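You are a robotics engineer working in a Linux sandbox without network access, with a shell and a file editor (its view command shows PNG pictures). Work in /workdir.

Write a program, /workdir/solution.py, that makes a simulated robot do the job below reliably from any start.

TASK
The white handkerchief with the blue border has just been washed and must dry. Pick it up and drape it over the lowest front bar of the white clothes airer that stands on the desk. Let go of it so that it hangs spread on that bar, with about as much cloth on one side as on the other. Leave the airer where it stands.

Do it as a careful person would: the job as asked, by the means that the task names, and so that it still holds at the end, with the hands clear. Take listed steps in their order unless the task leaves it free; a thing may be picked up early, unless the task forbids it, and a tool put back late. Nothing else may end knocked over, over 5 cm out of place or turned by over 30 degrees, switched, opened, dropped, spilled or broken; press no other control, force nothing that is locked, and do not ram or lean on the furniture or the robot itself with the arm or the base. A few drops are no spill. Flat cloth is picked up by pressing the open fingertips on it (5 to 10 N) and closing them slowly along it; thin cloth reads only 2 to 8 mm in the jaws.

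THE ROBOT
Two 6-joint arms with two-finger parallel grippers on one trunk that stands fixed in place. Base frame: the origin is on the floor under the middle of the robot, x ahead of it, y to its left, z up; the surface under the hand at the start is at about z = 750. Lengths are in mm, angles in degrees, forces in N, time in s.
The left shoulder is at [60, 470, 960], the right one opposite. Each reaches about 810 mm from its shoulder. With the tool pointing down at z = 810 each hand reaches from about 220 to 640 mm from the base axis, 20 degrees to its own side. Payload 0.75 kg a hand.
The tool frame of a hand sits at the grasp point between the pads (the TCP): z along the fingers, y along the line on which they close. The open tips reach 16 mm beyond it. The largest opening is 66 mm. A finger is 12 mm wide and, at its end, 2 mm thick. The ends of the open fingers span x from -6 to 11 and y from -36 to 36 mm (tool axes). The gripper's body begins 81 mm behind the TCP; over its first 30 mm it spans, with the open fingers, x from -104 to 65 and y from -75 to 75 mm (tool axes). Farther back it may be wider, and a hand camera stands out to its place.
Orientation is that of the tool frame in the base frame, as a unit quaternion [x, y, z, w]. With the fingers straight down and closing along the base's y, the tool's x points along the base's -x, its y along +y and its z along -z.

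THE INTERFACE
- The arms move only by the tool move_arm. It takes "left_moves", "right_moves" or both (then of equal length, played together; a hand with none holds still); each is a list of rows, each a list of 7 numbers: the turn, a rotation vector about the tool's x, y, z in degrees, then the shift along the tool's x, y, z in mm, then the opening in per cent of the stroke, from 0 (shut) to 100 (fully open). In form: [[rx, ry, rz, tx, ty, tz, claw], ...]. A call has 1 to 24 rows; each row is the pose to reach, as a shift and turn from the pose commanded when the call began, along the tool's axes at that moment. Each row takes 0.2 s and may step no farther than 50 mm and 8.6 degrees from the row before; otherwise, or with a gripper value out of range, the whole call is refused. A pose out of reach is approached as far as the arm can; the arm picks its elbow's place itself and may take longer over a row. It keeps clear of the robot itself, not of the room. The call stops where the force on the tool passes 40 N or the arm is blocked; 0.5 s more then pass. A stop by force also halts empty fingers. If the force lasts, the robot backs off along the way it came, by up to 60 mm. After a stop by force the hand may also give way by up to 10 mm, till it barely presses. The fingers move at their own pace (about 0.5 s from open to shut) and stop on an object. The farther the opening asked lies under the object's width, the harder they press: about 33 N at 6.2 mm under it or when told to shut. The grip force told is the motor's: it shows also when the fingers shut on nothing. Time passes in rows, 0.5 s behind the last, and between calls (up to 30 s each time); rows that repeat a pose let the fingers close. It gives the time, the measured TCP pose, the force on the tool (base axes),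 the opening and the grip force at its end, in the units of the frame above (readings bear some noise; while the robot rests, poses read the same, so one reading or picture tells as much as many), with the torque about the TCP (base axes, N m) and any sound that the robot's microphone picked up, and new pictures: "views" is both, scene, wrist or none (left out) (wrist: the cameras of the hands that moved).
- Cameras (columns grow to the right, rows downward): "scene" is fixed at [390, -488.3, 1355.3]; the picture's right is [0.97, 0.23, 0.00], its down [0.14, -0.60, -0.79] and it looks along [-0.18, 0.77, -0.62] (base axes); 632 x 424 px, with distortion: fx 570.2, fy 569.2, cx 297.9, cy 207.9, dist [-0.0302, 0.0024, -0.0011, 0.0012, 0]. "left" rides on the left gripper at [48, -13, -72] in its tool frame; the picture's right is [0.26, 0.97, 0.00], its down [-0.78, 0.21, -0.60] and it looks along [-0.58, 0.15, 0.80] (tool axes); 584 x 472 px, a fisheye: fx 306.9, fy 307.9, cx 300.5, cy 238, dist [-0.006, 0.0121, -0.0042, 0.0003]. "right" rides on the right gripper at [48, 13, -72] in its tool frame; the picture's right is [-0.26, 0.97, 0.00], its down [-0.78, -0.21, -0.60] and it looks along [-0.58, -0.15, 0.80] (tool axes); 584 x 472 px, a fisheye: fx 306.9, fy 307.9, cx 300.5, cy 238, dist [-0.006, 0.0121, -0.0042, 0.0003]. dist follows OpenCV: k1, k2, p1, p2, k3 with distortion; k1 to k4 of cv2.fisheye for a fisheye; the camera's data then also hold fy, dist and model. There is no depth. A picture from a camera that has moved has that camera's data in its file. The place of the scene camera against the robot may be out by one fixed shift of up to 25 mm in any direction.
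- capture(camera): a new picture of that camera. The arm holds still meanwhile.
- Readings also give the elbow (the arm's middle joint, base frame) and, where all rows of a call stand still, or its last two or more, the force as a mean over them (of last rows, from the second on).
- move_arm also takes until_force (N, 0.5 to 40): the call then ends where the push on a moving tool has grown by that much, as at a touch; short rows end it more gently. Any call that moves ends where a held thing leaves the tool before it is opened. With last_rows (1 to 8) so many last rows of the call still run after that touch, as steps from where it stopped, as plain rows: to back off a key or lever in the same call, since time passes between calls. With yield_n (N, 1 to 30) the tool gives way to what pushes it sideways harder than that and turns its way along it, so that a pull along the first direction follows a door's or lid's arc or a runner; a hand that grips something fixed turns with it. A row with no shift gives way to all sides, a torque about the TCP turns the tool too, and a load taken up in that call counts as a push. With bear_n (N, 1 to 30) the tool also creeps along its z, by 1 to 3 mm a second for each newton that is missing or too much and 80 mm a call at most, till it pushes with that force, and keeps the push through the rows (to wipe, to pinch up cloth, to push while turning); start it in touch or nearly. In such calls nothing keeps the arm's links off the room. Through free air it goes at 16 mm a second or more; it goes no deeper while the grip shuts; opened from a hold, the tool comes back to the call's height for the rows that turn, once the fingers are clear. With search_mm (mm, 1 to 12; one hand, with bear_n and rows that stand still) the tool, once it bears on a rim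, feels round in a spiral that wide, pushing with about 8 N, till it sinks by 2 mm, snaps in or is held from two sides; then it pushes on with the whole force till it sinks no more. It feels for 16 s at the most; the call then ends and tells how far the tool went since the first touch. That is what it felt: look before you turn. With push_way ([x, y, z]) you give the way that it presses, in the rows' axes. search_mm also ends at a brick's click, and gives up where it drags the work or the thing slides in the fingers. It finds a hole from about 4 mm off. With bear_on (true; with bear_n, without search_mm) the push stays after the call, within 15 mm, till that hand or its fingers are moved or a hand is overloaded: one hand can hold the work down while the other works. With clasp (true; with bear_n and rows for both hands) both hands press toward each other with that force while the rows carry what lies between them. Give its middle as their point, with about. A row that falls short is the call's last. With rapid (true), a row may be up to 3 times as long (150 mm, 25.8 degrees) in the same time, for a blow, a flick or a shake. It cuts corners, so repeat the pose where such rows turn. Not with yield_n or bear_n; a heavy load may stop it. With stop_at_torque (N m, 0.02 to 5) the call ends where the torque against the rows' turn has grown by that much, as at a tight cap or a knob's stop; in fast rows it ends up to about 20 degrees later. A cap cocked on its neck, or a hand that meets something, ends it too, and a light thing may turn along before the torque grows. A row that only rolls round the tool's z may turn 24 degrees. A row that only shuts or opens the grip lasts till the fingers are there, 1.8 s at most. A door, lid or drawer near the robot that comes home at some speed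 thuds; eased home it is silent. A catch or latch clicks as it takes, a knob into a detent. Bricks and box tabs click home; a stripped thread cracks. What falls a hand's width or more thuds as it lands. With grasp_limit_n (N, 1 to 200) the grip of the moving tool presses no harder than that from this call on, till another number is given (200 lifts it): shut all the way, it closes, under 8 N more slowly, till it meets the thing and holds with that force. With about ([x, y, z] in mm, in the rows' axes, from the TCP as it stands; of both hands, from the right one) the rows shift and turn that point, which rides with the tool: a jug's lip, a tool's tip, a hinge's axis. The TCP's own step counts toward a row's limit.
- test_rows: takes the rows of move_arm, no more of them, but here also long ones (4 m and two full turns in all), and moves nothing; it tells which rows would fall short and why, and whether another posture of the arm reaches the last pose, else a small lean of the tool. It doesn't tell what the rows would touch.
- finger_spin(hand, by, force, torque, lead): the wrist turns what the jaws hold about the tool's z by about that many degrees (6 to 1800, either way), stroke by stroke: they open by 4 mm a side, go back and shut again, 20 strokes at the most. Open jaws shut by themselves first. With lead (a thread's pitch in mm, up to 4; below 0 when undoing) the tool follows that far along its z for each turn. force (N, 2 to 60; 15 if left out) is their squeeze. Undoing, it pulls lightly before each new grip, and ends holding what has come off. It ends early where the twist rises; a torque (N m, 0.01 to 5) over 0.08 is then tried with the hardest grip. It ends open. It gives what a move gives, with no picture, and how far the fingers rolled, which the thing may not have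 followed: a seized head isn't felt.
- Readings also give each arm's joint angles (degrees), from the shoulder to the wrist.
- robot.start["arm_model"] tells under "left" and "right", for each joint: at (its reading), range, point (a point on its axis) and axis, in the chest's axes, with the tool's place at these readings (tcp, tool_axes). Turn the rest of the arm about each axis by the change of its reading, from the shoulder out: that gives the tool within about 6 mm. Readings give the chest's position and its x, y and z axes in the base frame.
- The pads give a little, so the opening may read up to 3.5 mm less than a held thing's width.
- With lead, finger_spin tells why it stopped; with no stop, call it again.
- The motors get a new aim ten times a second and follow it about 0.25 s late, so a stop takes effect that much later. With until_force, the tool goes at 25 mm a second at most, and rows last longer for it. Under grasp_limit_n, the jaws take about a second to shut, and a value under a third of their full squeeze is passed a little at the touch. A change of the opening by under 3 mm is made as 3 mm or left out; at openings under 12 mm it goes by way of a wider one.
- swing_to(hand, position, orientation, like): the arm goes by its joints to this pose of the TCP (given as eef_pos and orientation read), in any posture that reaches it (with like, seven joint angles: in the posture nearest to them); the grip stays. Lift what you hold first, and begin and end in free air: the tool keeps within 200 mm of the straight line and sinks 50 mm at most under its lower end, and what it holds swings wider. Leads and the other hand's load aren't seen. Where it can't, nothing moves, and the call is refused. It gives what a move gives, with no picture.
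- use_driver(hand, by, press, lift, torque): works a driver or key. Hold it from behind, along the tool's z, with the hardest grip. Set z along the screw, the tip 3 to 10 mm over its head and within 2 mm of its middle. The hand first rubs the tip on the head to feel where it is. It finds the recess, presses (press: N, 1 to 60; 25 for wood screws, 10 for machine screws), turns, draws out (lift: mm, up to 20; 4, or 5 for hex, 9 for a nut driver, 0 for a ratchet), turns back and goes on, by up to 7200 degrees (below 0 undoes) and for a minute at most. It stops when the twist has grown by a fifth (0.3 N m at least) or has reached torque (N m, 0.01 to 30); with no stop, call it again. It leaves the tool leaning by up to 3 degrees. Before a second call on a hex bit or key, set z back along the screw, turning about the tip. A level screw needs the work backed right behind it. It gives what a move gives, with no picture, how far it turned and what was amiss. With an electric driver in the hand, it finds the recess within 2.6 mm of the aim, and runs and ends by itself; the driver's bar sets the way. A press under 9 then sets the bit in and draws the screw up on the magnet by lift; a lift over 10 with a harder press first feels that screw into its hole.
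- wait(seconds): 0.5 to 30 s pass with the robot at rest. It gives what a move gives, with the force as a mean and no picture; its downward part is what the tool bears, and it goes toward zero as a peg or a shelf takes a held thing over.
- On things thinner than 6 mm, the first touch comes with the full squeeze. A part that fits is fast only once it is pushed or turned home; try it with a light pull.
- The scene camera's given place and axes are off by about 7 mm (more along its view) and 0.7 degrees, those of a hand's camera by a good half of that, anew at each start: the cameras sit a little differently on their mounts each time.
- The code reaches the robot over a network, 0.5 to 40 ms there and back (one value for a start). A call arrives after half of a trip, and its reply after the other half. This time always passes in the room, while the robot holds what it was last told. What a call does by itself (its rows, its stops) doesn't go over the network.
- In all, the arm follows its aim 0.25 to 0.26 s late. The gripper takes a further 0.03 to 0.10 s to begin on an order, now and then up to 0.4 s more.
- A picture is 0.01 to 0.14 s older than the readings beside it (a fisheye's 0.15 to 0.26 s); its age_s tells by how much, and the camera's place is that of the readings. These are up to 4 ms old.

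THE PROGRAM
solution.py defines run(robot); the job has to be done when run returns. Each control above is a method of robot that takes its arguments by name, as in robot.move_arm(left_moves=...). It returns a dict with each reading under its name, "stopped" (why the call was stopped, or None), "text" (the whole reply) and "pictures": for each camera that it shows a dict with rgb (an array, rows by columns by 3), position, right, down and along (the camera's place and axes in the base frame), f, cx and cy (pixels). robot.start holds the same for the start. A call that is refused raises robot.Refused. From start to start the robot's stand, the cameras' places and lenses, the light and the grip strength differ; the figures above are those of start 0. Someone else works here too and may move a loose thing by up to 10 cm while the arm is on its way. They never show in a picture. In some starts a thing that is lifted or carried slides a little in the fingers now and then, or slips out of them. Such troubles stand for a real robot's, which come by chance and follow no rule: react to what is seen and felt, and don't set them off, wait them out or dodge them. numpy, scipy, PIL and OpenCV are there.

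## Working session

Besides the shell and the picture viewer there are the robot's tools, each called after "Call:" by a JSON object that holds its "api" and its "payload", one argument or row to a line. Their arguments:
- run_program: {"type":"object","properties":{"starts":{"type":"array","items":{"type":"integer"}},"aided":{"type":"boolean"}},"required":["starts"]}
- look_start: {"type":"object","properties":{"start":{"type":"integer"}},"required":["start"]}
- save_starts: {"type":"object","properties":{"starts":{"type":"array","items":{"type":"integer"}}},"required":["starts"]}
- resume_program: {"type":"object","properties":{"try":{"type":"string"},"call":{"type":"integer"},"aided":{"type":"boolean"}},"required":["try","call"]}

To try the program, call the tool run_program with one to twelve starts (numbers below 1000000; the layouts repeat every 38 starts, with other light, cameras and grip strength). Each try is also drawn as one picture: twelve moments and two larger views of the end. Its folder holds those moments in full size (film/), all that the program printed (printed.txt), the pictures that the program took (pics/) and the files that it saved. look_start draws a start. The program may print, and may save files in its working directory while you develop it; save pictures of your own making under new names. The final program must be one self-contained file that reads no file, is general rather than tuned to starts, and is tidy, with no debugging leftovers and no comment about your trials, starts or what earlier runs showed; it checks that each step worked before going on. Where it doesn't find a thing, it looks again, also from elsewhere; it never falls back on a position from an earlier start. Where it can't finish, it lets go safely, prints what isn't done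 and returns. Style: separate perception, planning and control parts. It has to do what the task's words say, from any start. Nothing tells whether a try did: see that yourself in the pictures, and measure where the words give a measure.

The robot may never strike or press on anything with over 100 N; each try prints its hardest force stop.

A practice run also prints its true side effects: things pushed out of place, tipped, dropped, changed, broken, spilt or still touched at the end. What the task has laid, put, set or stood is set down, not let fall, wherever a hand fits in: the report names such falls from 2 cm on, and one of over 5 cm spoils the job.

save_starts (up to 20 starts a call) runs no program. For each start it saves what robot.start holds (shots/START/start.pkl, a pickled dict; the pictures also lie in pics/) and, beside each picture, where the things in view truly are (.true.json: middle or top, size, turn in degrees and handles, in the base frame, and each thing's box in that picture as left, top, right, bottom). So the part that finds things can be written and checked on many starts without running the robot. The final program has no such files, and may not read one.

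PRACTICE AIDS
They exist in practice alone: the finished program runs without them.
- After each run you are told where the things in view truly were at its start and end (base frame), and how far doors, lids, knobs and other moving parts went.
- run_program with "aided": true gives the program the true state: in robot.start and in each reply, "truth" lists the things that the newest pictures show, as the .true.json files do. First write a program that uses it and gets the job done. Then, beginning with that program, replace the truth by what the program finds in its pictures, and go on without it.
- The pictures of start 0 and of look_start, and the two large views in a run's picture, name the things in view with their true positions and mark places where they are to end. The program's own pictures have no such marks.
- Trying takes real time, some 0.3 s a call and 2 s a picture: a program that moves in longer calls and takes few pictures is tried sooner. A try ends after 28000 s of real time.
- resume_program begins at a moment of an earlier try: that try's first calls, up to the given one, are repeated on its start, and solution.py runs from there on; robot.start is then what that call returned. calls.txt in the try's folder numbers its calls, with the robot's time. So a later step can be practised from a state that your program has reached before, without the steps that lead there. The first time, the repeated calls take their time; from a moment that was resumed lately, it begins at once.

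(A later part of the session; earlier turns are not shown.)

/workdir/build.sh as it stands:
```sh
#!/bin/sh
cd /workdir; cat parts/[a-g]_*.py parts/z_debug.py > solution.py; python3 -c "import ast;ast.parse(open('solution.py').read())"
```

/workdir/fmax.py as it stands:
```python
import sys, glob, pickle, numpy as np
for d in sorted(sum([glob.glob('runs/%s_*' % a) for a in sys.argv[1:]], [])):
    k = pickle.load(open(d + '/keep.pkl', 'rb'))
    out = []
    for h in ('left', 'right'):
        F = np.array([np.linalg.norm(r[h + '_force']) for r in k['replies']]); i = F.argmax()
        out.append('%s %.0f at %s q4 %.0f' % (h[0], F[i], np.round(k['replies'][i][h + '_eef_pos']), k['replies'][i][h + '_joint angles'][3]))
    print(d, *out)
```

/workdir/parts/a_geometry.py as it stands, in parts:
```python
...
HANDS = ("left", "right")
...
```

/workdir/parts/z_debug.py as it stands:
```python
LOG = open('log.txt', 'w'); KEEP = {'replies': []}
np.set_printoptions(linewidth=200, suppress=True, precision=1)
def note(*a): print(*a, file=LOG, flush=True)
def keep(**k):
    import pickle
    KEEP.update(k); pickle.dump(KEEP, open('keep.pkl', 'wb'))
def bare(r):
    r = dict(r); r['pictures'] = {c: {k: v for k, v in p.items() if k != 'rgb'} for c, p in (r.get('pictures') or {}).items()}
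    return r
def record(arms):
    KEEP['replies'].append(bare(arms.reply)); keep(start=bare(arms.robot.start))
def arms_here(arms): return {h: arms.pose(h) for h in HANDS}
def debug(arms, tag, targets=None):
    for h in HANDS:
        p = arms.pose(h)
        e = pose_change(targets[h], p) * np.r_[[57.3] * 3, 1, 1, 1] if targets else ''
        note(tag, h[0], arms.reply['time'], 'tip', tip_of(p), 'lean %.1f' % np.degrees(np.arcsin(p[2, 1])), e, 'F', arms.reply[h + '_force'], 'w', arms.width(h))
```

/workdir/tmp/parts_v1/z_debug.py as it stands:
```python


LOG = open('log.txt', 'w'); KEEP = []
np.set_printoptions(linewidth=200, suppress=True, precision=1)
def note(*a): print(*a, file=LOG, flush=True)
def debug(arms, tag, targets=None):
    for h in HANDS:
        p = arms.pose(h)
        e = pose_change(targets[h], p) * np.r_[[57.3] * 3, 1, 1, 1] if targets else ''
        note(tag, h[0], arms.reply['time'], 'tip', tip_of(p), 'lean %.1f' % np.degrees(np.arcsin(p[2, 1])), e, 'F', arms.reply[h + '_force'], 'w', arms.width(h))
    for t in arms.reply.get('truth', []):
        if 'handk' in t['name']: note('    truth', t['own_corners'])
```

View /workdir/runs/025_start34/film.png

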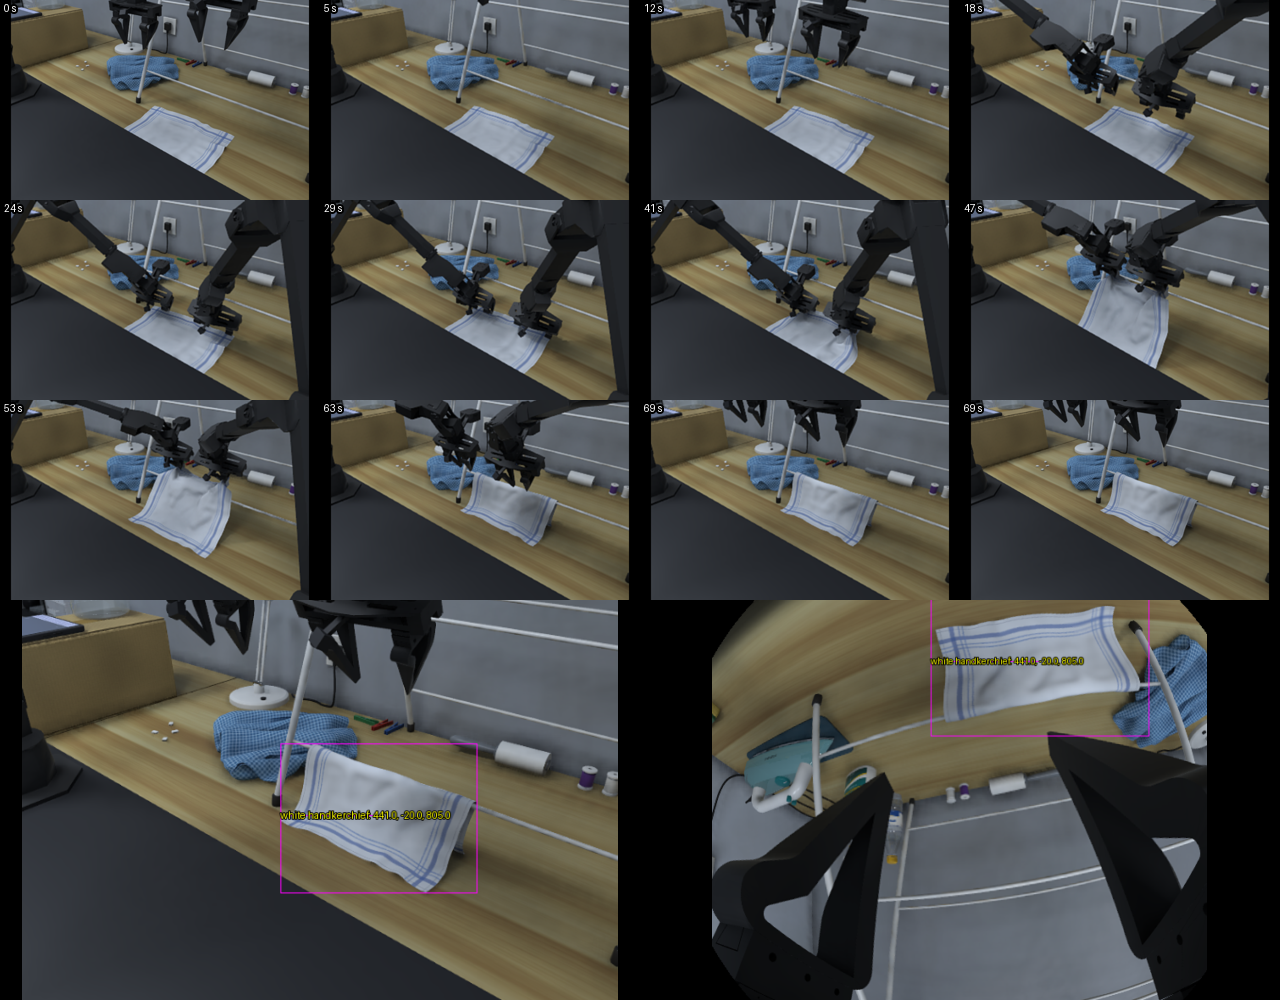

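```bash
cd /workdir; cat xbuild.sh; ls exp; cat > exp/slip.py <<'EOF'

import os
_state = {'n': 0, 'done': False}
_debug = debug
def debug(arms, tag, targets=None):
    if tag == 'carry' and not _state['done']:
        seed = int(round(sum(arms.robot.start["left_eef_pos"]) * 10))
        if 'plan' not in _state:
            import random
            r = random.Random(seed)
            _state['plan'] = (r.choice(STATIONS), r.choice(WHICH))
            print('emulated slip', _state['plan'])
        k, hands = _state['plan']
        if _state['n'] == k:
            _state['done'] = True
            rows = lambda h, c: [[0, 0, 0, 0, 0, 0, c if h in hands else 0]] * 5
            arms.robot.move_arm(**{h + '_moves': rows(h, 60) for h in HANDS})
            arms.robot.wait(seconds=1)
            arms.reply = arms.robot.move_arm(**{h + '_moves': rows(h, 0) for h in HANDS})
        _state['n'] += 1
    _debug(arms, tag, targets)
STATIONS = [1, 2, 3, 4, 5, 6, 7]
WHICH = [('left',), ('right',), ('left', 'right')]
EOF
./xbuild.sh exp/slip.py
```

```text
#!/bin/sh
cd /workdir; cat parts/[a-g]_*.py parts/z_debug.py > solution.py; echo >> solution.py; cat "$@" >> solution.py; python3 -c "import ast;ast.parse(open('solution.py').read())"
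res.py
x1.py
x2.py
x3.py
x4.py
```

Call:
{"api": "run_program", "payload": {
  "starts": [0,1,2,3,4,5,6,7]
}}

```text
start 0: the program ran to its end; ended at 179 s after 80 calls; force stops 0; side effects: none; picture: runs/026_start0/film.png
truly, at the start (base frame, mm): white handkerchief middle [292.0, 1.0, 750.0], its own corners [[142.0, 143.0, 721.0], [147.0, -157.0, 742.0], [451.0, -142.0, 751.0], [428.0, 168.0, 751.0]], 93% lying open; blue check shirt middle [602.0, 417.0, 767.0], its own corners (two of the hem, then the upper outer ends) [[647.0, 238.0, 761.0], [792.0, 469.0, 753.0], [679.0, 543.0, 754.0], [498.0, 288.0, 751.0]], the middle of its top edge [708.0, 352.0, 751.0], 32% lying open; spray bottle trigger middle [667.0, -401.0, 975.0], turned to -0.0 degrees (shut 0.0, open 20.0)
truly, at the end (base frame, mm): white handkerchief middle [392.0, 4.0, 779.0], its own corners [[287.0, 138.0, 755.0], [326.0, -165.0, 752.0], [479.0, -46.0, 879.0], [403.0, 169.0, 761.0]], 44% lying open
truly, parts that move: spray bottle trigger turns from 0 (shut) to 20 (open) degrees: -0 at the start, -0 to -0 on the way, -0 at the end; lint roller drum turns from 0 (shut) to 360 (open) degrees: -0 at the start, -0 to -0 on the way, -0 at the end
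emulated slip (4, ('right',))
Starting over: the right hand does not hold the handkerchief
Starting over: no hand fits at the handkerchief's corners
Starting over: no hand fits at the handkerchief's corners
Starting over: no hand fits at the handkerchief's corners
Starting over: no hand fits at the handkerchief's corners
Starting over: no hand fits at the handkerchief's corners
Not done: the handkerchief does not hang on the bar

start 1: the program ran to its end; ended at 205 s after 86 calls; force stops 0; side effects: none; picture: runs/026_start1/film.png
truly, at the start (base frame, mm): white handkerchief middle [242.0, -49.0, 750.0], its own corners [[92.0, 93.0, 721.0], [97.0, -207.0, 742.0], [401.0, -192.0, 751.0], [378.0, 118.0, 751.0]], 93% lying open; blue check shirt middle [551.0, 367.0, 767.0], its own corners (two of the hem, then the upper outer ends) [[597.0, 188.0, 761.0], [742.0, 419.0, 753.0], [629.0, 493.0, 754.0], [448.0, 239.0, 751.0]], the middle of its top edge [658.0, 302.0, 751.0], 32% lying open
truly, at the end (base frame, mm): white handkerchief middle [380.0, 3.0, 803.0], its own corners [[286.0, 163.0, 755.0], [294.0, -138.0, 752.0], [409.0, -158.0, 803.0], [409.0, 134.0, 771.0]], 35% lying open
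truly, parts that move: lint roller drum turns from 0 (shut) to 360 (open) degrees: -0 at the start, -0 to -0 on the way, -0 at the end; blue peg arm turns from 0 (shut) to 22 (open) degrees: -0 at the start, -0 to -0 on the way, -0 at the end; red peg arm turns from 0 (shut) to 22 (open) degrees: -0 at the start, -0 to -0 on the way, -0 at the end; green peg arm turns from 0 (shut) to 22 (open) degrees: -0 at the start, -0 to -0 on the way, -0 at the end
emulated slip (7, ('left', 'right'))
Starting over: the left hand does not hold the handkerchief
Starting over: the handkerchief is not where it was seen
Starting over: the handkerchief is not where it was seen
Starting over: the handkerchief is not where it was seen
Starting over: the handkerchief is not where it was seen
Starting over: the handkerchief is not where it was seen
Not done: the handkerchief does not hang on the bar

start 2: the program ran to its end; ended at 200 s after 88 calls; force stops 0; side effects: none; picture: runs/026_start2/film.png
truly, at the start (base frame, mm): white handkerchief middle [292.0, -49.0, 750.0], its own corners [[142.0, 93.0, 721.0], [147.0, -207.0, 742.0], [451.0, -192.0, 751.0], [428.0, 118.0, 751.0]], 93% lying open; spray bottle trigger middle [667.0, -451.0, 975.0], turned to -0.0 degrees (shut 0.0, open 20.0); blue check shirt middle [602.0, 367.0, 767.0], its own corners (two of the hem, then the upper outer ends) [[647.0, 188.0, 761.0], [792.0, 419.0, 753.0], [679.0, 493.0, 754.0], [498.0, 238.0, 751.0]], the middle of its top edge [708.0, 302.0, 751.0], 32% lying open; clothes airer middle [645.0, -120.0, 1399.0], turned -90.0 degrees
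truly, at the end (base frame, mm): white handkerchief middle [449.0, -20.0, 806.0], its own corners [[388.0, 139.0, 752.0], [377.0, -162.0, 752.0], [503.0, -170.0, 753.0], [492.0, 137.0, 755.0]], 39% lying open
truly, parts that move: spray bottle trigger turns from 0 (shut) to 20 (open) degrees: -0 at the start, -0 to -0 on the way, -0 at the end; lint roller drum turns from 0 (shut) to 360 (open) degrees: -0 at the start, -0 to -0 on the way, -0 at the end; blue peg arm turns from 0 (shut) to 22 (open) degrees: -0 at the start, -0 to -0 on the way, -0 at the end; red peg arm turns from 0 (shut) to 22 (open) degrees: -0 at the start, -0 to -0 on the way, -0 at the end; green peg arm turns from 0 (shut) to 22 (open) degrees: -0 at the start, -0 to -0 on the way, -0 at the end
emulated slip (3, ('left', 'right'))
Starting over: the left hand does not hold the handkerchief
Starting over: the handkerchief first had to be drawn out from the airer
Done, the handkerchief hangs: 102% of its width lies on the bar, 48% of its length on the near side.

start 3: the program ran to its end; ended at 248 s after 103 calls; force stops 0; side effects: none; picture: runs/026_start3/film.png
truly, at the start (base frame, mm): white handkerchief middle [292.0, 1.0, 750.0], its own corners [[142.0, 143.0, 721.0], [147.0, -157.0, 742.0], [451.0, -142.0, 751.0], [428.0, 168.0, 751.0]], 93% lying open; spray bottle trigger middle [667.0, -401.0, 975.0], turned to -0.0 degrees (shut 0.0, open 20.0)
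truly, at the end (base frame, mm): white handkerchief middle [481.0, -44.0, 762.0], its own corners [[481.0, 40.0, 753.0], [459.0, -136.0, 751.0], [562.0, -118.0, 751.0], [499.0, 145.0, 759.0]], 54% lying open
truly, parts that move: spray bottle trigger turns from 0 (shut) to 20 (open) degrees: -0 at the start, -0 to -0 on the way, -0 at the end; lint roller drum turns from 0 (shut) to 360 (open) degrees: -0 at the start, -0 to -0 on the way, -0 at the end; iron heat dial turns from 0 (shut) to 270 (open) degrees: 0 at the start, 0 to 0 on the way, 0 at the end; blue peg arm turns from 0 (shut) to 22 (open) degrees: -0 at the start, -0 to -0 on the way, -0 at the end; red peg arm turns from 0 (shut) to 22 (open) degrees: -0 at the start, -0 to -0 on the way, -0 at the end; green peg arm turns from 0 (shut) to 22 (open) degrees: -0 at the start, -0 to -0 on the way, -0 at the end
emulated slip (4, ('right',))
Starting over: the right hand does not hold the handkerchief
Starting over: the handkerchief did not stay on the bar
Starting over: the handkerchief is not where it was seen
Starting over: the handkerchief is not where it was seen
Starting over: the handkerchief is not where it was seen
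Starting over: the handkerchief is not where it was seen
Not done: the handkerchief does not hang on the bar

start 4: the program ran to its end; ended at 141 s after 64 calls; force stops 0; side effects: none; picture: runs/026_start4/film.png
truly, at the start (base frame, mm): white handkerchief middle [242.0, -49.0, 750.0], its own corners [[92.0, 93.0, 721.0], [97.0, -207.0, 742.0], [401.0, -192.0, 751.0], [378.0, 118.0, 751.0]], 93% lying open; spray bottle trigger middle [617.0, -451.0, 975.0], turned to -0.0 degrees (shut 0.0, open 20.0); clothes airer middle [595.0, -120.0, 1399.0], turned -90.0 degrees; blue check shirt middle [552.0, 367.0, 767.0], its own corners (two of the hem, then the upper outer ends) [[597.0, 188.0, 761.0], [742.0, 419.0, 753.0], [629.0, 493.0, 754.0], [448.0, 238.0, 751.0]], the middle of its top edge [658.0, 302.0, 751.0], 32% lying open; spray bottle middle [630.0, -485.0, 885.0], turned -70.0 degrees
truly, at the end (base frame, mm): white handkerchief middle [443.0, -48.0, 802.0], its own corners [[359.0, -35.0, 773.0], [456.0, -111.0, 862.0], [557.0, -110.0, 751.0], [434.0, 132.0, 757.0]], 39% lying open; clothes airer middle [595.0, -120.0, 1399.0], turned -90.0 degrees
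truly, parts that move: spray bottle trigger turns from 0 (shut) to 20 (open) degrees: -0 at the start, -0 to -0 on the way, -0 at the end; lint roller drum turns from 0 (shut) to 360 (open) degrees: -0 at the start, -0 to -0 on the way, -0 at the end; blue peg arm turns from 0 (shut) to 22 (open) degrees: -0 at the start, -0 to -0 on the way, -0 at the end; red peg arm turns from 0 (shut) to 22 (open) degrees: -0 at the start, -0 to -0 on the way, -0 at the end; green peg arm turns from 0 (shut) to 22 (open) degrees: -0 at the start, -0 to -0 on the way, -0 at the end
emulated slip (6, ('right',))
Starting over: the right hand does not hold the handkerchief
Not done: the handkerchief hangs unevenly: 65% of its width lies on the bar, 23% of its length on the near side

start 5: the program ran to its end; ended at 189 s after 84 calls; force stops 0; side effects: none; picture: runs/026_start5/film.png
truly, at the start (base frame, mm): white handkerchief middle [292.0, -49.0, 750.0], its own corners [[142.0, 93.0, 721.0], [147.0, -207.0, 742.0], [451.0, -192.0, 751.0], [428.0, 118.0, 751.0]], 93% lying open; spray bottle trigger middle [667.0, -451.0, 975.0], turned to -0.0 degrees (shut 0.0, open 20.0)
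truly, at the end (base frame, mm): white handkerchief middle [451.0, -4.0, 807.0], its own corners [[423.0, 149.0, 752.0], [382.0, -143.0, 752.0], [507.0, -140.0, 751.0], [486.0, 126.0, 753.0]], 37% lying open
truly, parts that move: spray bottle trigger turns from 0 (shut) to 20 (open) degrees: -0 at the start, -0 to -0 on the way, -0 at the end; lint roller drum turns from 0 (shut) to 360 (open) degrees: -0 at the start, -0 to -0 on the way, -0 at the end; blue peg arm turns from 0 (shut) to 22 (open) degrees: -0 at the start, -0 to -0 on the way, -0 at the end; red peg arm turns from 0 (shut) to 22 (open) degrees: -0 at the start, -0 to -0 on the way, -0 at the end; green peg arm turns from 0 (shut) to 22 (open) degrees: -0 at the start, -0 to -0 on the way, -0 at the end
emulated slip (1, ('left', 'right'))
Starting over: the left hand does not hold the handkerchief
Starting over: the handkerchief first had to be drawn out from the airer
Done, the handkerchief hangs: 94% of its width lies on the bar, 46% of its length on the near side.

start 6: the program ran to its end; ended at 204 s after 87 calls; force stops 0; side effects: none; picture: runs/026_start6/film.png
truly, at the start (base frame, mm): white handkerchief middle [292.0, 1.0, 750.0], its own corners [[142.0, 143.0, 721.0], [147.0, -157.0, 742.0], [451.0, -142.0, 751.0], [428.0, 168.0, 751.0]], 93% lying open; blue check shirt middle [602.0, 417.0, 767.0], its own corners (two of the hem, then the upper outer ends) [[647.0, 238.0, 761.0], [792.0, 469.0, 753.0], [679.0, 543.0, 754.0], [498.0, 288.0, 751.0]], the middle of its top edge [708.0, 352.0, 751.0], 32% lying open
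truly, at the end (base frame, mm): white handkerchief middle [448.0, -2.0, 806.0], its own corners [[401.0, 161.0, 752.0], [364.0, -140.0, 753.0], [509.0, -135.0, 754.0], [499.0, 133.0, 757.0]], 38% lying open
truly, parts that move: spray bottle trigger turns from 0 (shut) to 20 (open) degrees: -0 at the start, -0 to -0 on the way, -0 at the end; lint roller drum turns from 0 (shut) to 360 (open) degrees: -0 at the start, -0 to -0 on the way, -0 at the end; blue peg arm turns from 0 (shut) to 22 (open) degrees: -0 at the start, -0 to -0 on the way, -0 at the end; red peg arm turns from 0 (shut) to 22 (open) degrees: -0 at the start, -0 to -0 on the way, -0 at the end
emulated slip (2, ('left',))
Starting over: the left hand does not hold the handkerchief
Starting over: the handkerchief first had to be drawn out from the airer
Done, the handkerchief hangs: 93% of its width lies on the bar, 49% of its length on the near side.

start 7: the program ran to its end; ended at 157 s after 71 calls; force stops 0; side effects: none; picture: runs/026_start7/film.png
truly, at the start (base frame, mm): white handkerchief middle [242.0, -49.0, 750.0], its own corners [[92.0, 93.0, 721.0], [97.0, -207.0, 742.0], [401.0, -192.0, 751.0], [378.0, 118.0, 751.0]], 93% lying open; blue check shirt middle [552.0, 367.0, 767.0], its own corners (two of the hem, then the upper outer ends) [[597.0, 188.0, 761.0], [742.0, 419.0, 753.0], [629.0, 493.0, 754.0], [448.0, 238.0, 751.0]], the middle of its top edge [658.0, 302.0, 751.0], 32% lying open; clothes airer middle [595.0, -120.0, 1399.0], turned -90.0 degrees; spray bottle middle [630.0, -485.0, 885.0], turned -70.0 degrees
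truly, at the end (base frame, mm): white handkerchief middle [289.0, 44.0, 758.0], its own corners [[111.0, 147.0, 755.0], [205.0, -141.0, 752.0], [362.0, -30.0, 752.0], [375.0, 122.0, 769.0]], 69% lying open; blue check shirt middle [552.0, 367.0, 767.0], its own corners (two of the hem, then the upper outer ends) [[597.0, 188.0, 761.0], [742.0, 419.0, 753.0], [629.0, 493.0, 754.0], [448.0, 238.0, 751.0]], the middle of its top edge [658.0, 302.0, 751.0], 32% lying open
truly, parts that move: lint roller drum turns from 0 (shut) to 360 (open) degrees: -0 at the start, -0 to -0 on the way, -0 at the end
emulated slip (2, ('right',))
Starting over: the right hand does not hold the handkerchief
Starting over: the handkerchief's far corners were not found
Starting over: the handkerchief's far corners were not found
Starting over: the handkerchief's far corners were not found
Starting over: the handkerchief's far corners were not found
Starting over: the handkerchief's far corners were not found
Not done: the handkerchief does not hang on the bar
```

View /workdir/runs/026_start0/film.png

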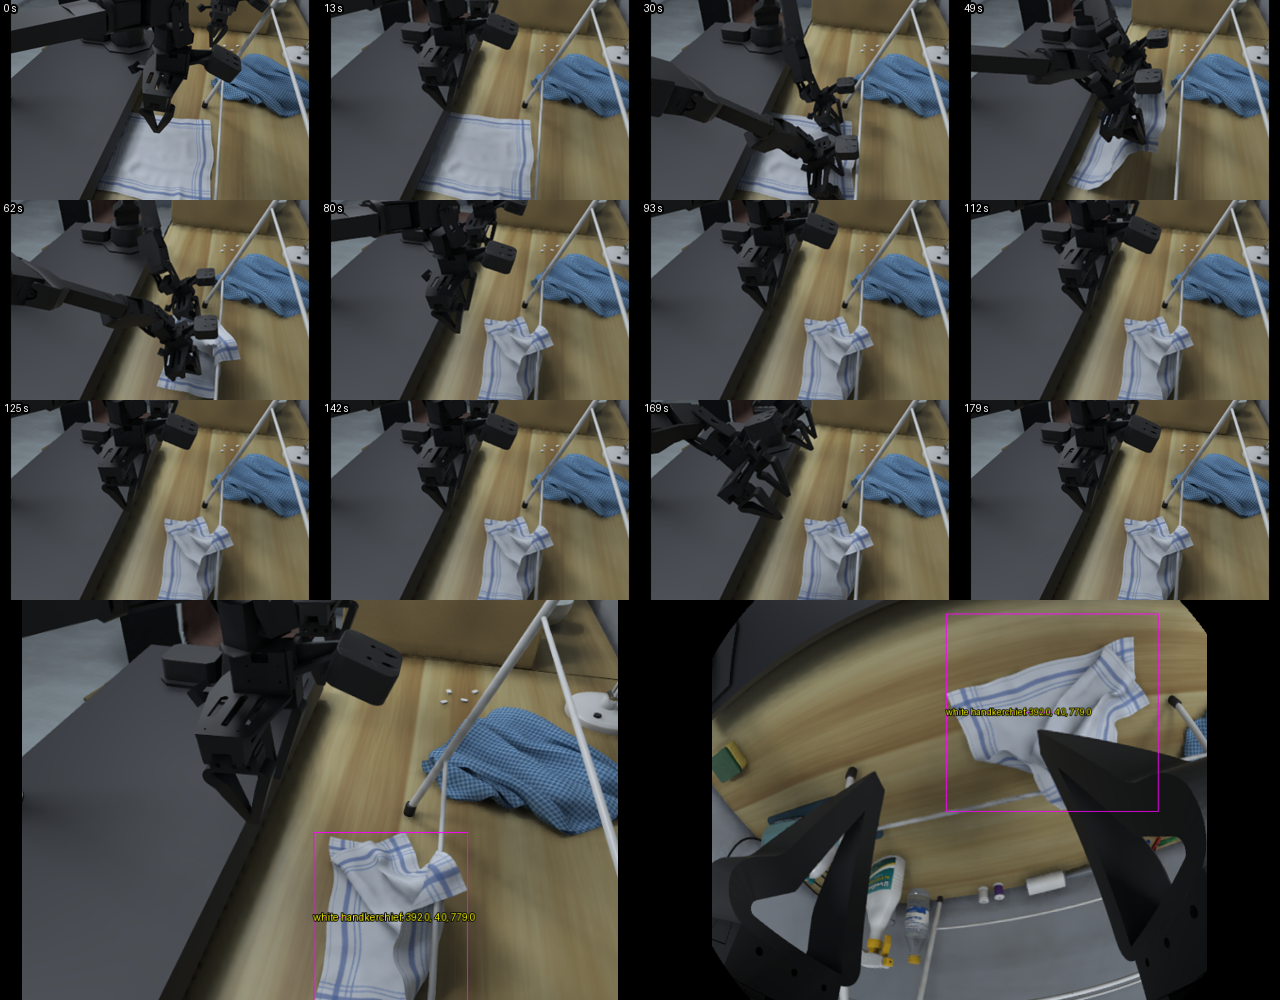

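View /workdir/runs/026_start7/film.png

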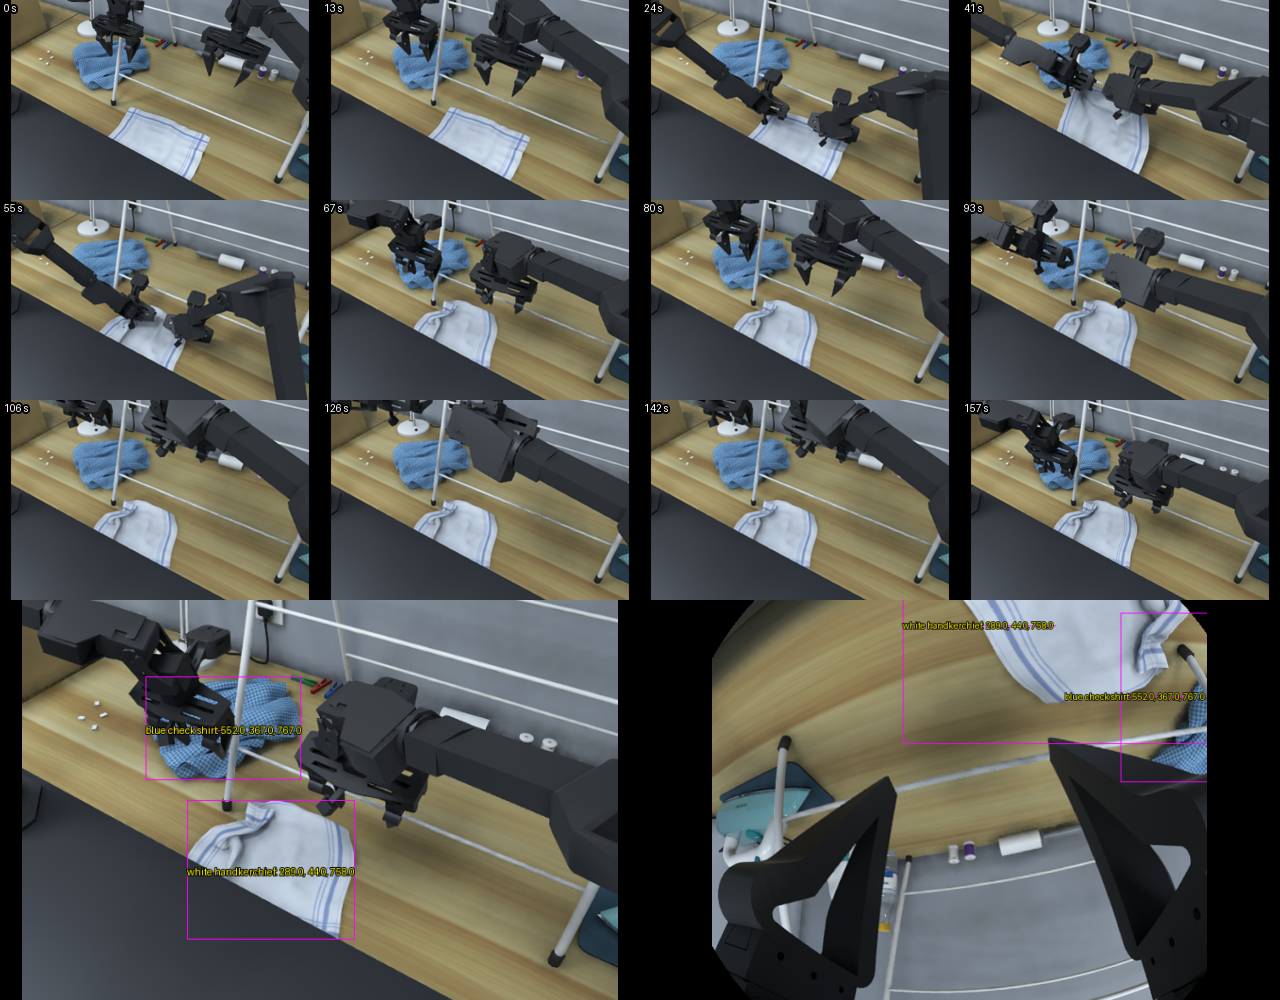

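View /workdir/runs/026_start3/film.png

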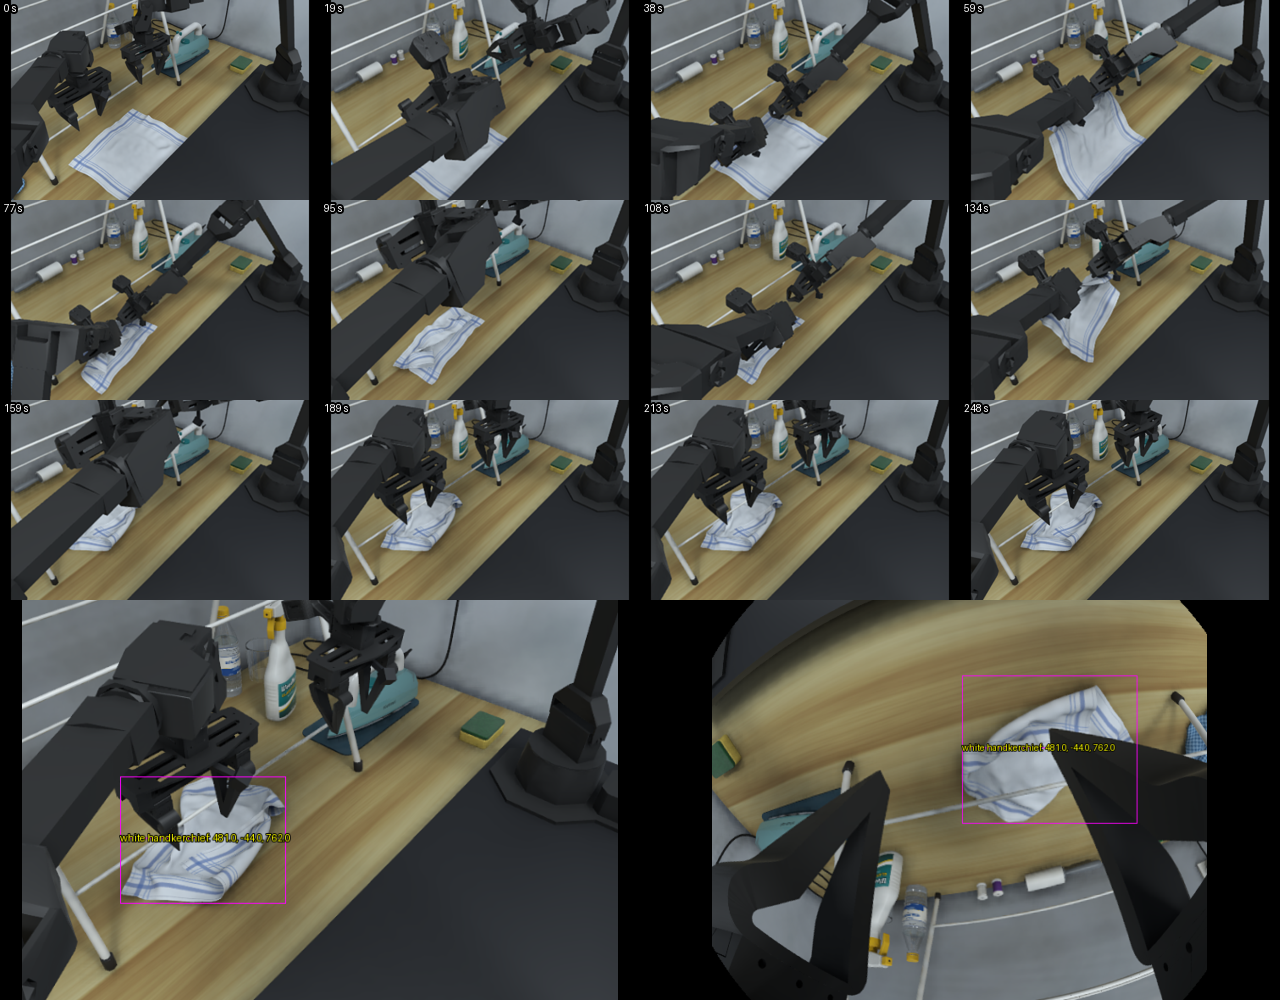

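```bash
cd /workdir; ./build.sh
```

```text
(no output)
```

Call:
{"api": "run_program", "payload": {
  "starts": [100,101,102,103,104,105,106,107,108,109,110,111]
}}

```text
start 100: the program ran to its end; ended at 65 s after 31 calls; force stops 0; side effects: none; picture: runs/027_start100/film.png
truly, at the start (base frame, mm): white handkerchief middle [242.0, -49.0, 750.0], its own corners [[92.0, 93.0, 721.0], [97.0, -207.0, 742.0], [401.0, -192.0, 751.0], [378.0, 118.0, 751.0]], 93% lying open; spray bottle middle [630.0, -485.0, 885.0], turned -70.0 degrees
truly, at the end (base frame, mm): white handkerchief middle [395.0, -15.0, 804.0], its own corners [[338.0, 147.0, 751.0], [322.0, -155.0, 752.0], [438.0, -172.0, 751.0], [450.0, 139.0, 752.0]], 38% lying open; clothes airer middle [595.0, -120.0, 1399.0], turned -90.0 degrees
truly, parts that move: lint roller drum turns from 0 (shut) to 360 (open) degrees: -0 at the start, -0 to -0 on the way, -0 at the end; blue peg arm turns from 0 (shut) to 22 (open) degrees: -0 at the start, -0 to -0 on the way, -0 at the end; red peg arm turns from 0 (shut) to 22 (open) degrees: -0 at the start, -0 to -0 on the way, -0 at the end; green peg arm turns from 0 (shut) to 22 (open) degrees: -0 at the start, -0 to -0 on the way, -0 at the end
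Done, the handkerchief hangs: 104% of its width lies on the bar, 44% of its length on the near side.

start 101: the program ran to its end; ended at 67 s after 32 calls; force stops 0; side effects: none; picture: runs/027_start101/film.png
truly, at the start (base frame, mm): white handkerchief middle [292.0, -49.0, 750.0], its own corners [[142.0, 93.0, 721.0], [147.0, -207.0, 742.0], [451.0, -192.0, 751.0], [428.0, 118.0, 751.0]], 93% lying open
truly, at the end (base frame, mm): white handkerchief middle [444.0, -16.0, 804.0], its own corners [[384.0, 147.0, 752.0], [365.0, -155.0, 753.0], [492.0, -174.0, 751.0], [489.0, 138.0, 755.0]], 40% lying open
truly, parts that move: spray bottle trigger turns from 0 (shut) to 20 (open) degrees: -0 at the start, -0 to -0 on the way, -0 at the end; lint roller drum turns from 0 (shut) to 360 (open) degrees: -0 at the start, -0 to -0 on the way, -0 at the end; blue peg arm turns from 0 (shut) to 22 (open) degrees: -0 at the start, -0 to -0 on the way, -0 at the end; red peg arm turns from 0 (shut) to 22 (open) degrees: -0 at the start, -0 to -0 on the way, -0 at the end; green peg arm turns from 0 (shut) to 22 (open) degrees: -0 at the start, -0 to -0 on the way, -0 at the end
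Done, the handkerchief hangs: 105% of its width lies on the bar, 49% of its length on the near side.

start 102: the program ran to its end; ended at 66 s after 31 calls; force stops 0; side effects: none; picture: runs/027_start102/film.png
truly, at the start (base frame, mm): white handkerchief middle [242.0, -49.0, 750.0], its own corners [[92.0, 93.0, 721.0], [97.0, -207.0, 742.0], [401.0, -192.0, 751.0], [378.0, 118.0, 751.0]], 93% lying open; spray bottle middle [630.0, -485.0, 885.0], turned -70.0 degrees; clothes airer middle [595.0, -120.0, 1399.0], turned -90.0 degrees
truly, at the end (base frame, mm): white handkerchief middle [395.0, -15.0, 804.0], its own corners [[332.0, 141.0, 752.0], [325.0, -163.0, 753.0], [451.0, -163.0, 751.0], [442.0, 149.0, 755.0]], 39% lying open; clothes airer middle [595.0, -120.0, 1399.0], turned -90.0 degrees
truly, parts that move: lint roller drum turns from 0 (shut) to 360 (open) degrees: -0 at the start, -0 to -0 on the way, -0 at the end; blue peg arm turns from 0 (shut) to 22 (open) degrees: -0 at the start, -0 to -0 on the way, -0 at the end; red peg arm turns from 0 (shut) to 22 (open) degrees: -0 at the start, -0 to -0 on the way, -0 at the end; green peg arm turns from 0 (shut) to 22 (open) degrees: -0 at the start, -0 to -0 on the way, -0 at the end
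Done, the handkerchief hangs: 97% of its width lies on the bar, 44% of its length on the near side.

start 103: the program ran to its end; ended at 64 s after 31 calls; force stops 0; side effects: none; picture: runs/027_start103/film.png
truly, at the start (base frame, mm): white handkerchief middle [292.0, -49.0, 750.0], its own corners [[142.0, 93.0, 721.0], [147.0, -207.0, 742.0], [451.0, -192.0, 751.0], [428.0, 118.0, 751.0]], 93% lying open; spray bottle trigger middle [667.0, -451.0, 975.0], turned to -0.0 degrees (shut 0.0, open 20.0)
truly, at the end (base frame, mm): white handkerchief middle [441.0, -16.0, 804.0], its own corners [[379.0, 145.0, 754.0], [359.0, -156.0, 753.0], [474.0, -166.0, 751.0], [480.0, 137.0, 754.0]], 36% lying open
truly, parts that move: spray bottle trigger turns from 0 (shut) to 20 (open) degrees: -0 at the start, -0 to -0 on the way, -0 at the end; lint roller drum turns from 0 (shut) to 360 (open) degrees: -0 at the start, -0 to -0 on the way, -0 at the end; blue peg arm turns from 0 (shut) to 22 (open) degrees: -0 at the start, -0 to -0 on the way, -0 at the end; red peg arm turns from 0 (shut) to 22 (open) degrees: -0 at the start, -0 to -0 on the way, -0 at the end; green peg arm turns from 0 (shut) to 22 (open) degrees: -0 at the start, -0 to -0 on the way, -0 at the end
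Done, the handkerchief hangs: 104% of its width lies on the bar, 53% of its length on the near side.

start 104: the program ran to its end; ended at 63 s after 31 calls; force stops 0; side effects: none; picture: runs/027_start104/film.png
truly, at the start (base frame, mm): white handkerchief middle [242.0, -49.0, 750.0], its own corners [[92.0, 93.0, 721.0], [97.0, -207.0, 742.0], [401.0, -192.0, 751.0], [378.0, 118.0, 751.0]], 93% lying open; blue check shirt middle [552.0, 367.0, 767.0], its own corners (two of the hem, then the upper outer ends) [[597.0, 188.0, 761.0], [742.0, 419.0, 753.0], [629.0, 493.0, 754.0], [448.0, 238.0, 751.0]], the middle of its top edge [658.0, 302.0, 751.0], 32% lying open; clothes airer middle [595.0, -120.0, 1399.0], turned -90.0 degrees
truly, at the end (base frame, mm): white handkerchief middle [395.0, -11.0, 804.0], its own corners [[334.0, 151.0, 752.0], [318.0, -150.0, 752.0], [446.0, -169.0, 751.0], [440.0, 144.0, 754.0]], 40% lying open; clothes airer middle [595.0, -120.0, 1399.0], turned -90.0 degrees
truly, parts that move: lint roller drum turns from 0 (shut) to 360 (open) degrees: -0 at the start, -0 to -0 on the way, -0 at the end; blue peg arm turns from 0 (shut) to 22 (open) degrees: -0 at the start, -0 to -0 on the way, -0 at the end; red peg arm turns from 0 (shut) to 22 (open) degrees: -0 at the start, -0 to -0 on the way, -0 at the end; green peg arm turns from 0 (shut) to 22 (open) degrees: -0 at the start, -0 to -0 on the way, -0 at the end
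Done, the handkerchief hangs: 103% of its width lies on the bar, 45% of its length on the near side.

start 105: the program ran to its end; ended at 67 s after 33 calls; force stops 0; side effects: none; picture: runs/027_start105/film.png
truly, at the start (base frame, mm): white handkerchief middle [292.0, -49.0, 750.0], its own corners [[142.0, 93.0, 721.0], [147.0, -207.0, 742.0], [451.0, -192.0, 751.0], [428.0, 118.0, 751.0]], 93% lying open; blue check shirt middle [602.0, 367.0, 767.0], its own corners (two of the hem, then the upper outer ends) [[647.0, 188.0, 761.0], [792.0, 419.0, 753.0], [679.0, 493.0, 754.0], [498.0, 238.0, 751.0]], the middle of its top edge [708.0, 302.0, 751.0], 32% lying open
truly, at the end (base frame, mm): white handkerchief middle [444.0, -18.0, 804.0], its own corners [[381.0, 141.0, 752.0], [375.0, -164.0, 753.0], [487.0, -170.0, 751.0], [497.0, 137.0, 754.0]], 38% lying open
truly, parts that move: lint roller drum turns from 0 (shut) to 360 (open) degrees: -0 at the start, -0 to -0 on the way, -0 at the end; blue peg arm turns from 0 (shut) to 22 (open) degrees: -0 at the start, -0 to -0 on the way, -0 at the end; red peg arm turns from 0 (shut) to 22 (open) degrees: -0 at the start, -0 to -0 on the way, -0 at the end; green peg arm turns from 0 (shut) to 22 (open) degrees: -0 at the start, -0 to -0 on the way, -0 at the end
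Done, the handkerchief hangs: 100% of its width lies on the bar, 50% of its length on the near side.

start 106: the program ran to its end; ended at 65 s after 31 calls; force stops 0; side effects: none; picture: runs/027_start106/film.png
truly, at the start (base frame, mm): white handkerchief middle [242.0, -49.0, 750.0], its own corners [[92.0, 93.0, 721.0], [97.0, -207.0, 742.0], [401.0, -192.0, 751.0], [378.0, 118.0, 751.0]], 93% lying open; spray bottle trigger middle [617.0, -451.0, 975.0], turned to -0.0 degrees (shut 0.0, open 20.0); clothes airer middle [595.0, -120.0, 1399.0], turned -90.0 degrees; spray bottle middle [630.0, -485.0, 885.0], turned -70.0 degrees; iron heat dial middle [465.0, -610.0, 834.0], turned to 0.0 degrees (shut 0.0, open 270.0)
truly, at the end (base frame, mm): white handkerchief middle [396.0, -7.0, 805.0], its own corners [[347.0, 156.0, 752.0], [327.0, -146.0, 752.0], [437.0, -167.0, 751.0], [449.0, 147.0, 753.0]], 36% lying open; clothes airer middle [595.0, -120.0, 1399.0], turned -90.0 degrees
truly, parts that move: spray bottle trigger turns from 0 (shut) to 20 (open) degrees: -0 at the start, -0 to -0 on the way, -0 at the end; iron heat dial turns from 0 (shut) to 270 (open) degrees: 0 at the start, 0 to 0 on the way, 0 at the end; lint roller drum turns from 0 (shut) to 360 (open) degrees: -0 at the start, -0 to -0 on the way, -0 at the end; blue peg arm turns from 0 (shut) to 22 (open) degrees: -0 at the start, -0 to -0 on the way, -0 at the end; red peg arm turns from 0 (shut) to 22 (open) degrees: -0 at the start, -0 to -0 on the way, -0 at the end; green peg arm turns from 0 (shut) to 22 (open) degrees: -0 at the start, -0 to -0 on the way, -0 at the end
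Done, the handkerchief hangs: 100% of its width lies on the bar, 45% of its length on the near side.

start 107: the program ran to its end; ended at 66 s after 31 calls; force stops 0; side effects: none; picture: runs/027_start107/film.png
truly, at the start (base frame, mm): white handkerchief middle [292.0, -49.0, 750.0], its own corners [[142.0, 93.0, 721.0], [147.0, -207.0, 742.0], [451.0, -192.0, 751.0], [428.0, 118.0, 751.0]], 93% lying open; blue check shirt middle [602.0, 367.0, 767.0], its own corners (two of the hem, then the upper outer ends) [[647.0, 188.0, 761.0], [792.0, 419.0, 753.0], [679.0, 493.0, 754.0], [498.0, 238.0, 751.0]], the middle of its top edge [708.0, 302.0, 751.0], 32% lying open
truly, at the end (base frame, mm): white handkerchief middle [443.0, -23.0, 805.0], its own corners [[373.0, 134.0, 753.0], [366.0, -166.0, 753.0], [500.0, -170.0, 755.0], [487.0, 132.0, 753.0]], 39% lying open
truly, parts that move: spray bottle trigger turns from 0 (shut) to 20 (open) degrees: -0 at the start, -0 to -0 on the way, -0 at the end; lint roller drum turns from 0 (shut) to 360 (open) degrees: -0 at the start, -0 to -0 on the way, -0 at the end; blue peg arm turns from 0 (shut) to 22 (open) degrees: -0 at the start, -0 to -0 on the way, -0 at the end; red peg arm turns from 0 (shut) to 22 (open) degrees: -0 at the start, -0 to -0 on the way, -0 at the end; green peg arm turns from 0 (shut) to 22 (open) degrees: -0 at the start, -0 to -0 on the way, -0 at the end
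Done, the handkerchief hangs: 104% of its width lies on the bar, 51% of its length on the near side.

start 108: the program ran to its end; ended at 73 s after 31 calls; force stops 0; side effects: none; picture: runs/027_start108/film.png
truly, at the start (base frame, mm): white handkerchief middle [242.0, -49.0, 750.0], its own corners [[92.0, 93.0, 721.0], [97.0, -207.0, 742.0], [401.0, -192.0, 751.0], [378.0, 118.0, 751.0]], 93% lying open; clothes airer middle [595.0, -120.0, 1399.0], turned -90.0 degrees; spray bottle middle [630.0, -485.0, 885.0], turned -70.0 degrees
truly, at the end (base frame, mm): white handkerchief middle [394.0, -24.0, 805.0], its own corners [[325.0, 131.0, 752.0], [325.0, -170.0, 752.0], [457.0, -166.0, 760.0], [444.0, 133.0, 756.0]], 39% lying open; clothes airer middle [595.0, -120.0, 1399.0], turned -90.0 degrees
truly, parts that move: lint roller drum turns from 0 (shut) to 360 (open) degrees: -0 at the start, -0 to -0 on the way, -0 at the end; blue peg arm turns from 0 (shut) to 22 (open) degrees: -0 at the start, -0 to -0 on the way, -0 at the end; red peg arm turns from 0 (shut) to 22 (open) degrees: -0 at the start, -0 to -0 on the way, -0 at the end; green peg arm turns from 0 (shut) to 22 (open) degrees: -0 at the start, -0 to -0 on the way, -0 at the end
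Done, the handkerchief hangs: 101% of its width lies on the bar, 47% of its length on the near side.

start 109: the program ran to its end; ended at 75 s after 32 calls; force stops 0; side effects: none; picture: runs/027_start109/film.png
truly, at the start (base frame, mm): white handkerchief middle [292.0, -49.0, 750.0], its own corners [[142.0, 93.0, 721.0], [147.0, -207.0, 742.0], [451.0, -192.0, 751.0], [428.0, 118.0, 751.0]], 93% lying open
truly, at the end (base frame, mm): white handkerchief middle [447.0, -13.0, 805.0], its own corners [[394.0, 145.0, 752.0], [373.0, -155.0, 752.0], [493.0, -163.0, 751.0], [506.0, 144.0, 752.0]], 38% lying open
truly, parts that move: lint roller drum turns from 0 (shut) to 360 (open) degrees: -0 at the start, -0 to -0 on the way, -0 at the end; blue peg arm turns from 0 (shut) to 22 (open) degrees: -0 at the start, -0 to -0 on the way, -0 at the end; red peg arm turns from 0 (shut) to 22 (open) degrees: -0 at the start, -0 to -0 on the way, -0 at the end; green peg arm turns from 0 (shut) to 22 (open) degrees: -0 at the start, -0 to -0 on the way, -0 at the end
Done, the handkerchief hangs: 103% of its width lies on the bar, 47% of its length on the near side.

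start 110: the program ran to its end; ended at 66 s after 30 calls; force stops 0; side effects: none; picture: runs/027_start110/film.png
truly, at the start (base frame, mm): white handkerchief middle [292.0, -49.0, 750.0], its own corners [[142.0, 93.0, 721.0], [147.0, -207.0, 742.0], [451.0, -192.0, 751.0], [428.0, 118.0, 751.0]], 93% lying open
truly, at the end (base frame, mm): white handkerchief middle [445.0, -18.0, 804.0], its own corners [[387.0, 146.0, 752.0], [367.0, -155.0, 753.0], [480.0, -177.0, 751.0], [489.0, 134.0, 753.0]], 39% lying open
truly, parts that move: lint roller drum turns from 0 (shut) to 360 (open) degrees: -0 at the start, -0 to -0 on the way, -0 at the end; blue peg arm turns from 0 (shut) to 22 (open) degrees: -0 at the start, -0 to -0 on the way, -0 at the end; red peg arm turns from 0 (shut) to 22 (open) degrees: -0 at the start, -0 to -0 on the way, -0 at the end; green peg arm turns from 0 (shut) to 22 (open) degrees: -0 at the start, -0 to -0 on the way, -0 at the end
Done, the handkerchief hangs: 102% of its width lies on the bar, 49% of its length on the near side.

start 111: the program ran to its end; ended at 66 s after 32 calls; force stops 0; side effects: none; picture: runs/027_start111/film.png
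truly, at the start (base frame, mm): white handkerchief middle [292.0, -49.0, 750.0], its own corners [[142.0, 93.0, 721.0], [147.0, -207.0, 742.0], [451.0, -192.0, 751.0], [428.0, 118.0, 751.0]], 93% lying open
truly, at the end (base frame, mm): white handkerchief middle [445.0, -24.0, 804.0], its own corners [[387.0, 138.0, 752.0], [370.0, -164.0, 752.0], [492.0, -178.0, 753.0], [498.0, 130.0, 753.0]], 39% lying open
truly, parts that move: lint roller drum turns from 0 (shut) to 360 (open) degrees: -0 at the start, -0 to -0 on the way, -0 at the end; blue peg arm turns from 0 (shut) to 22 (open) degrees: -0 at the start, -0 to -0 on the way, -0 at the end; red peg arm turns from 0 (shut) to 22 (open) degrees: -0 at the start, -0 to -0 on the way, -0 at the end; green peg arm turns from 0 (shut) to 22 (open) degrees: -0 at the start, -0 to -0 on the way, -0 at the end
Done, the handkerchief hangs: 102% of its width lies on the bar, 49% of its length on the near side.
```

```bash
cd /workdir; grep -h STOP runs/027_*/log.txt; python3 fmax.py 027
```

```text
STOP stopped in row 16 (right hand): the held thing left the tool; the commanded pose is now the measured one [7.6, 6.4]
STOP stopped in row 17 (left hand): the held thing left the tool; the commanded pose is now the measured one [4.2, 9.5]
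runs/027_start100 l 21 at [504.  57. 879.] q4 67 r 20 at [ 369. -145.  769.] q4 115
runs/027_start101 l 28 at [560.  80. 872.] q4 51 r 24 at [ 564. -110.  872.] q4 60
runs/027_start102 l 23 at [512.  73. 880.] q4 66 r 21 at [508. -86. 878.] q4 71
runs/027_start103 l 30 at [560.  72. 874.] q4 46 r 24 at [ 555. -104.  882.] q4 65
runs/027_start104 l 23 at [510.  84. 874.] q4 70 r 22 at [ 513. -101.  876.] q4 73
runs/027_start105 l 29 at [563.  66. 880.] q4 50 r 26 at [ 568. -112.  874.] q4 58
runs/027_start106 l 23 at [514.  77. 873.] q4 65 r 23 at [ 518. -107.  870.] q4 70
runs/027_start107 l 32 at [570.  79. 873.] q4 43 r 29 at [ 573. -126.  873.] q4 56
runs/027_start108 l 25 at [510.  70. 874.] q4 66 r 20 at [ 513. -102.  875.] q4 72
runs/027_start109 l 27 at [564.  71. 871.] q4 46 r 24 at [ 562. -109.  873.] q4 59
runs/027_start110 l 29 at [567.  77. 869.] q4 46 r 27 at [ 568. -117.  874.] q4 57
runs/027_start111 l 32 at [563.  70. 868.] q4 45 r 25 at [ 562. -102.  872.] q4 58
```

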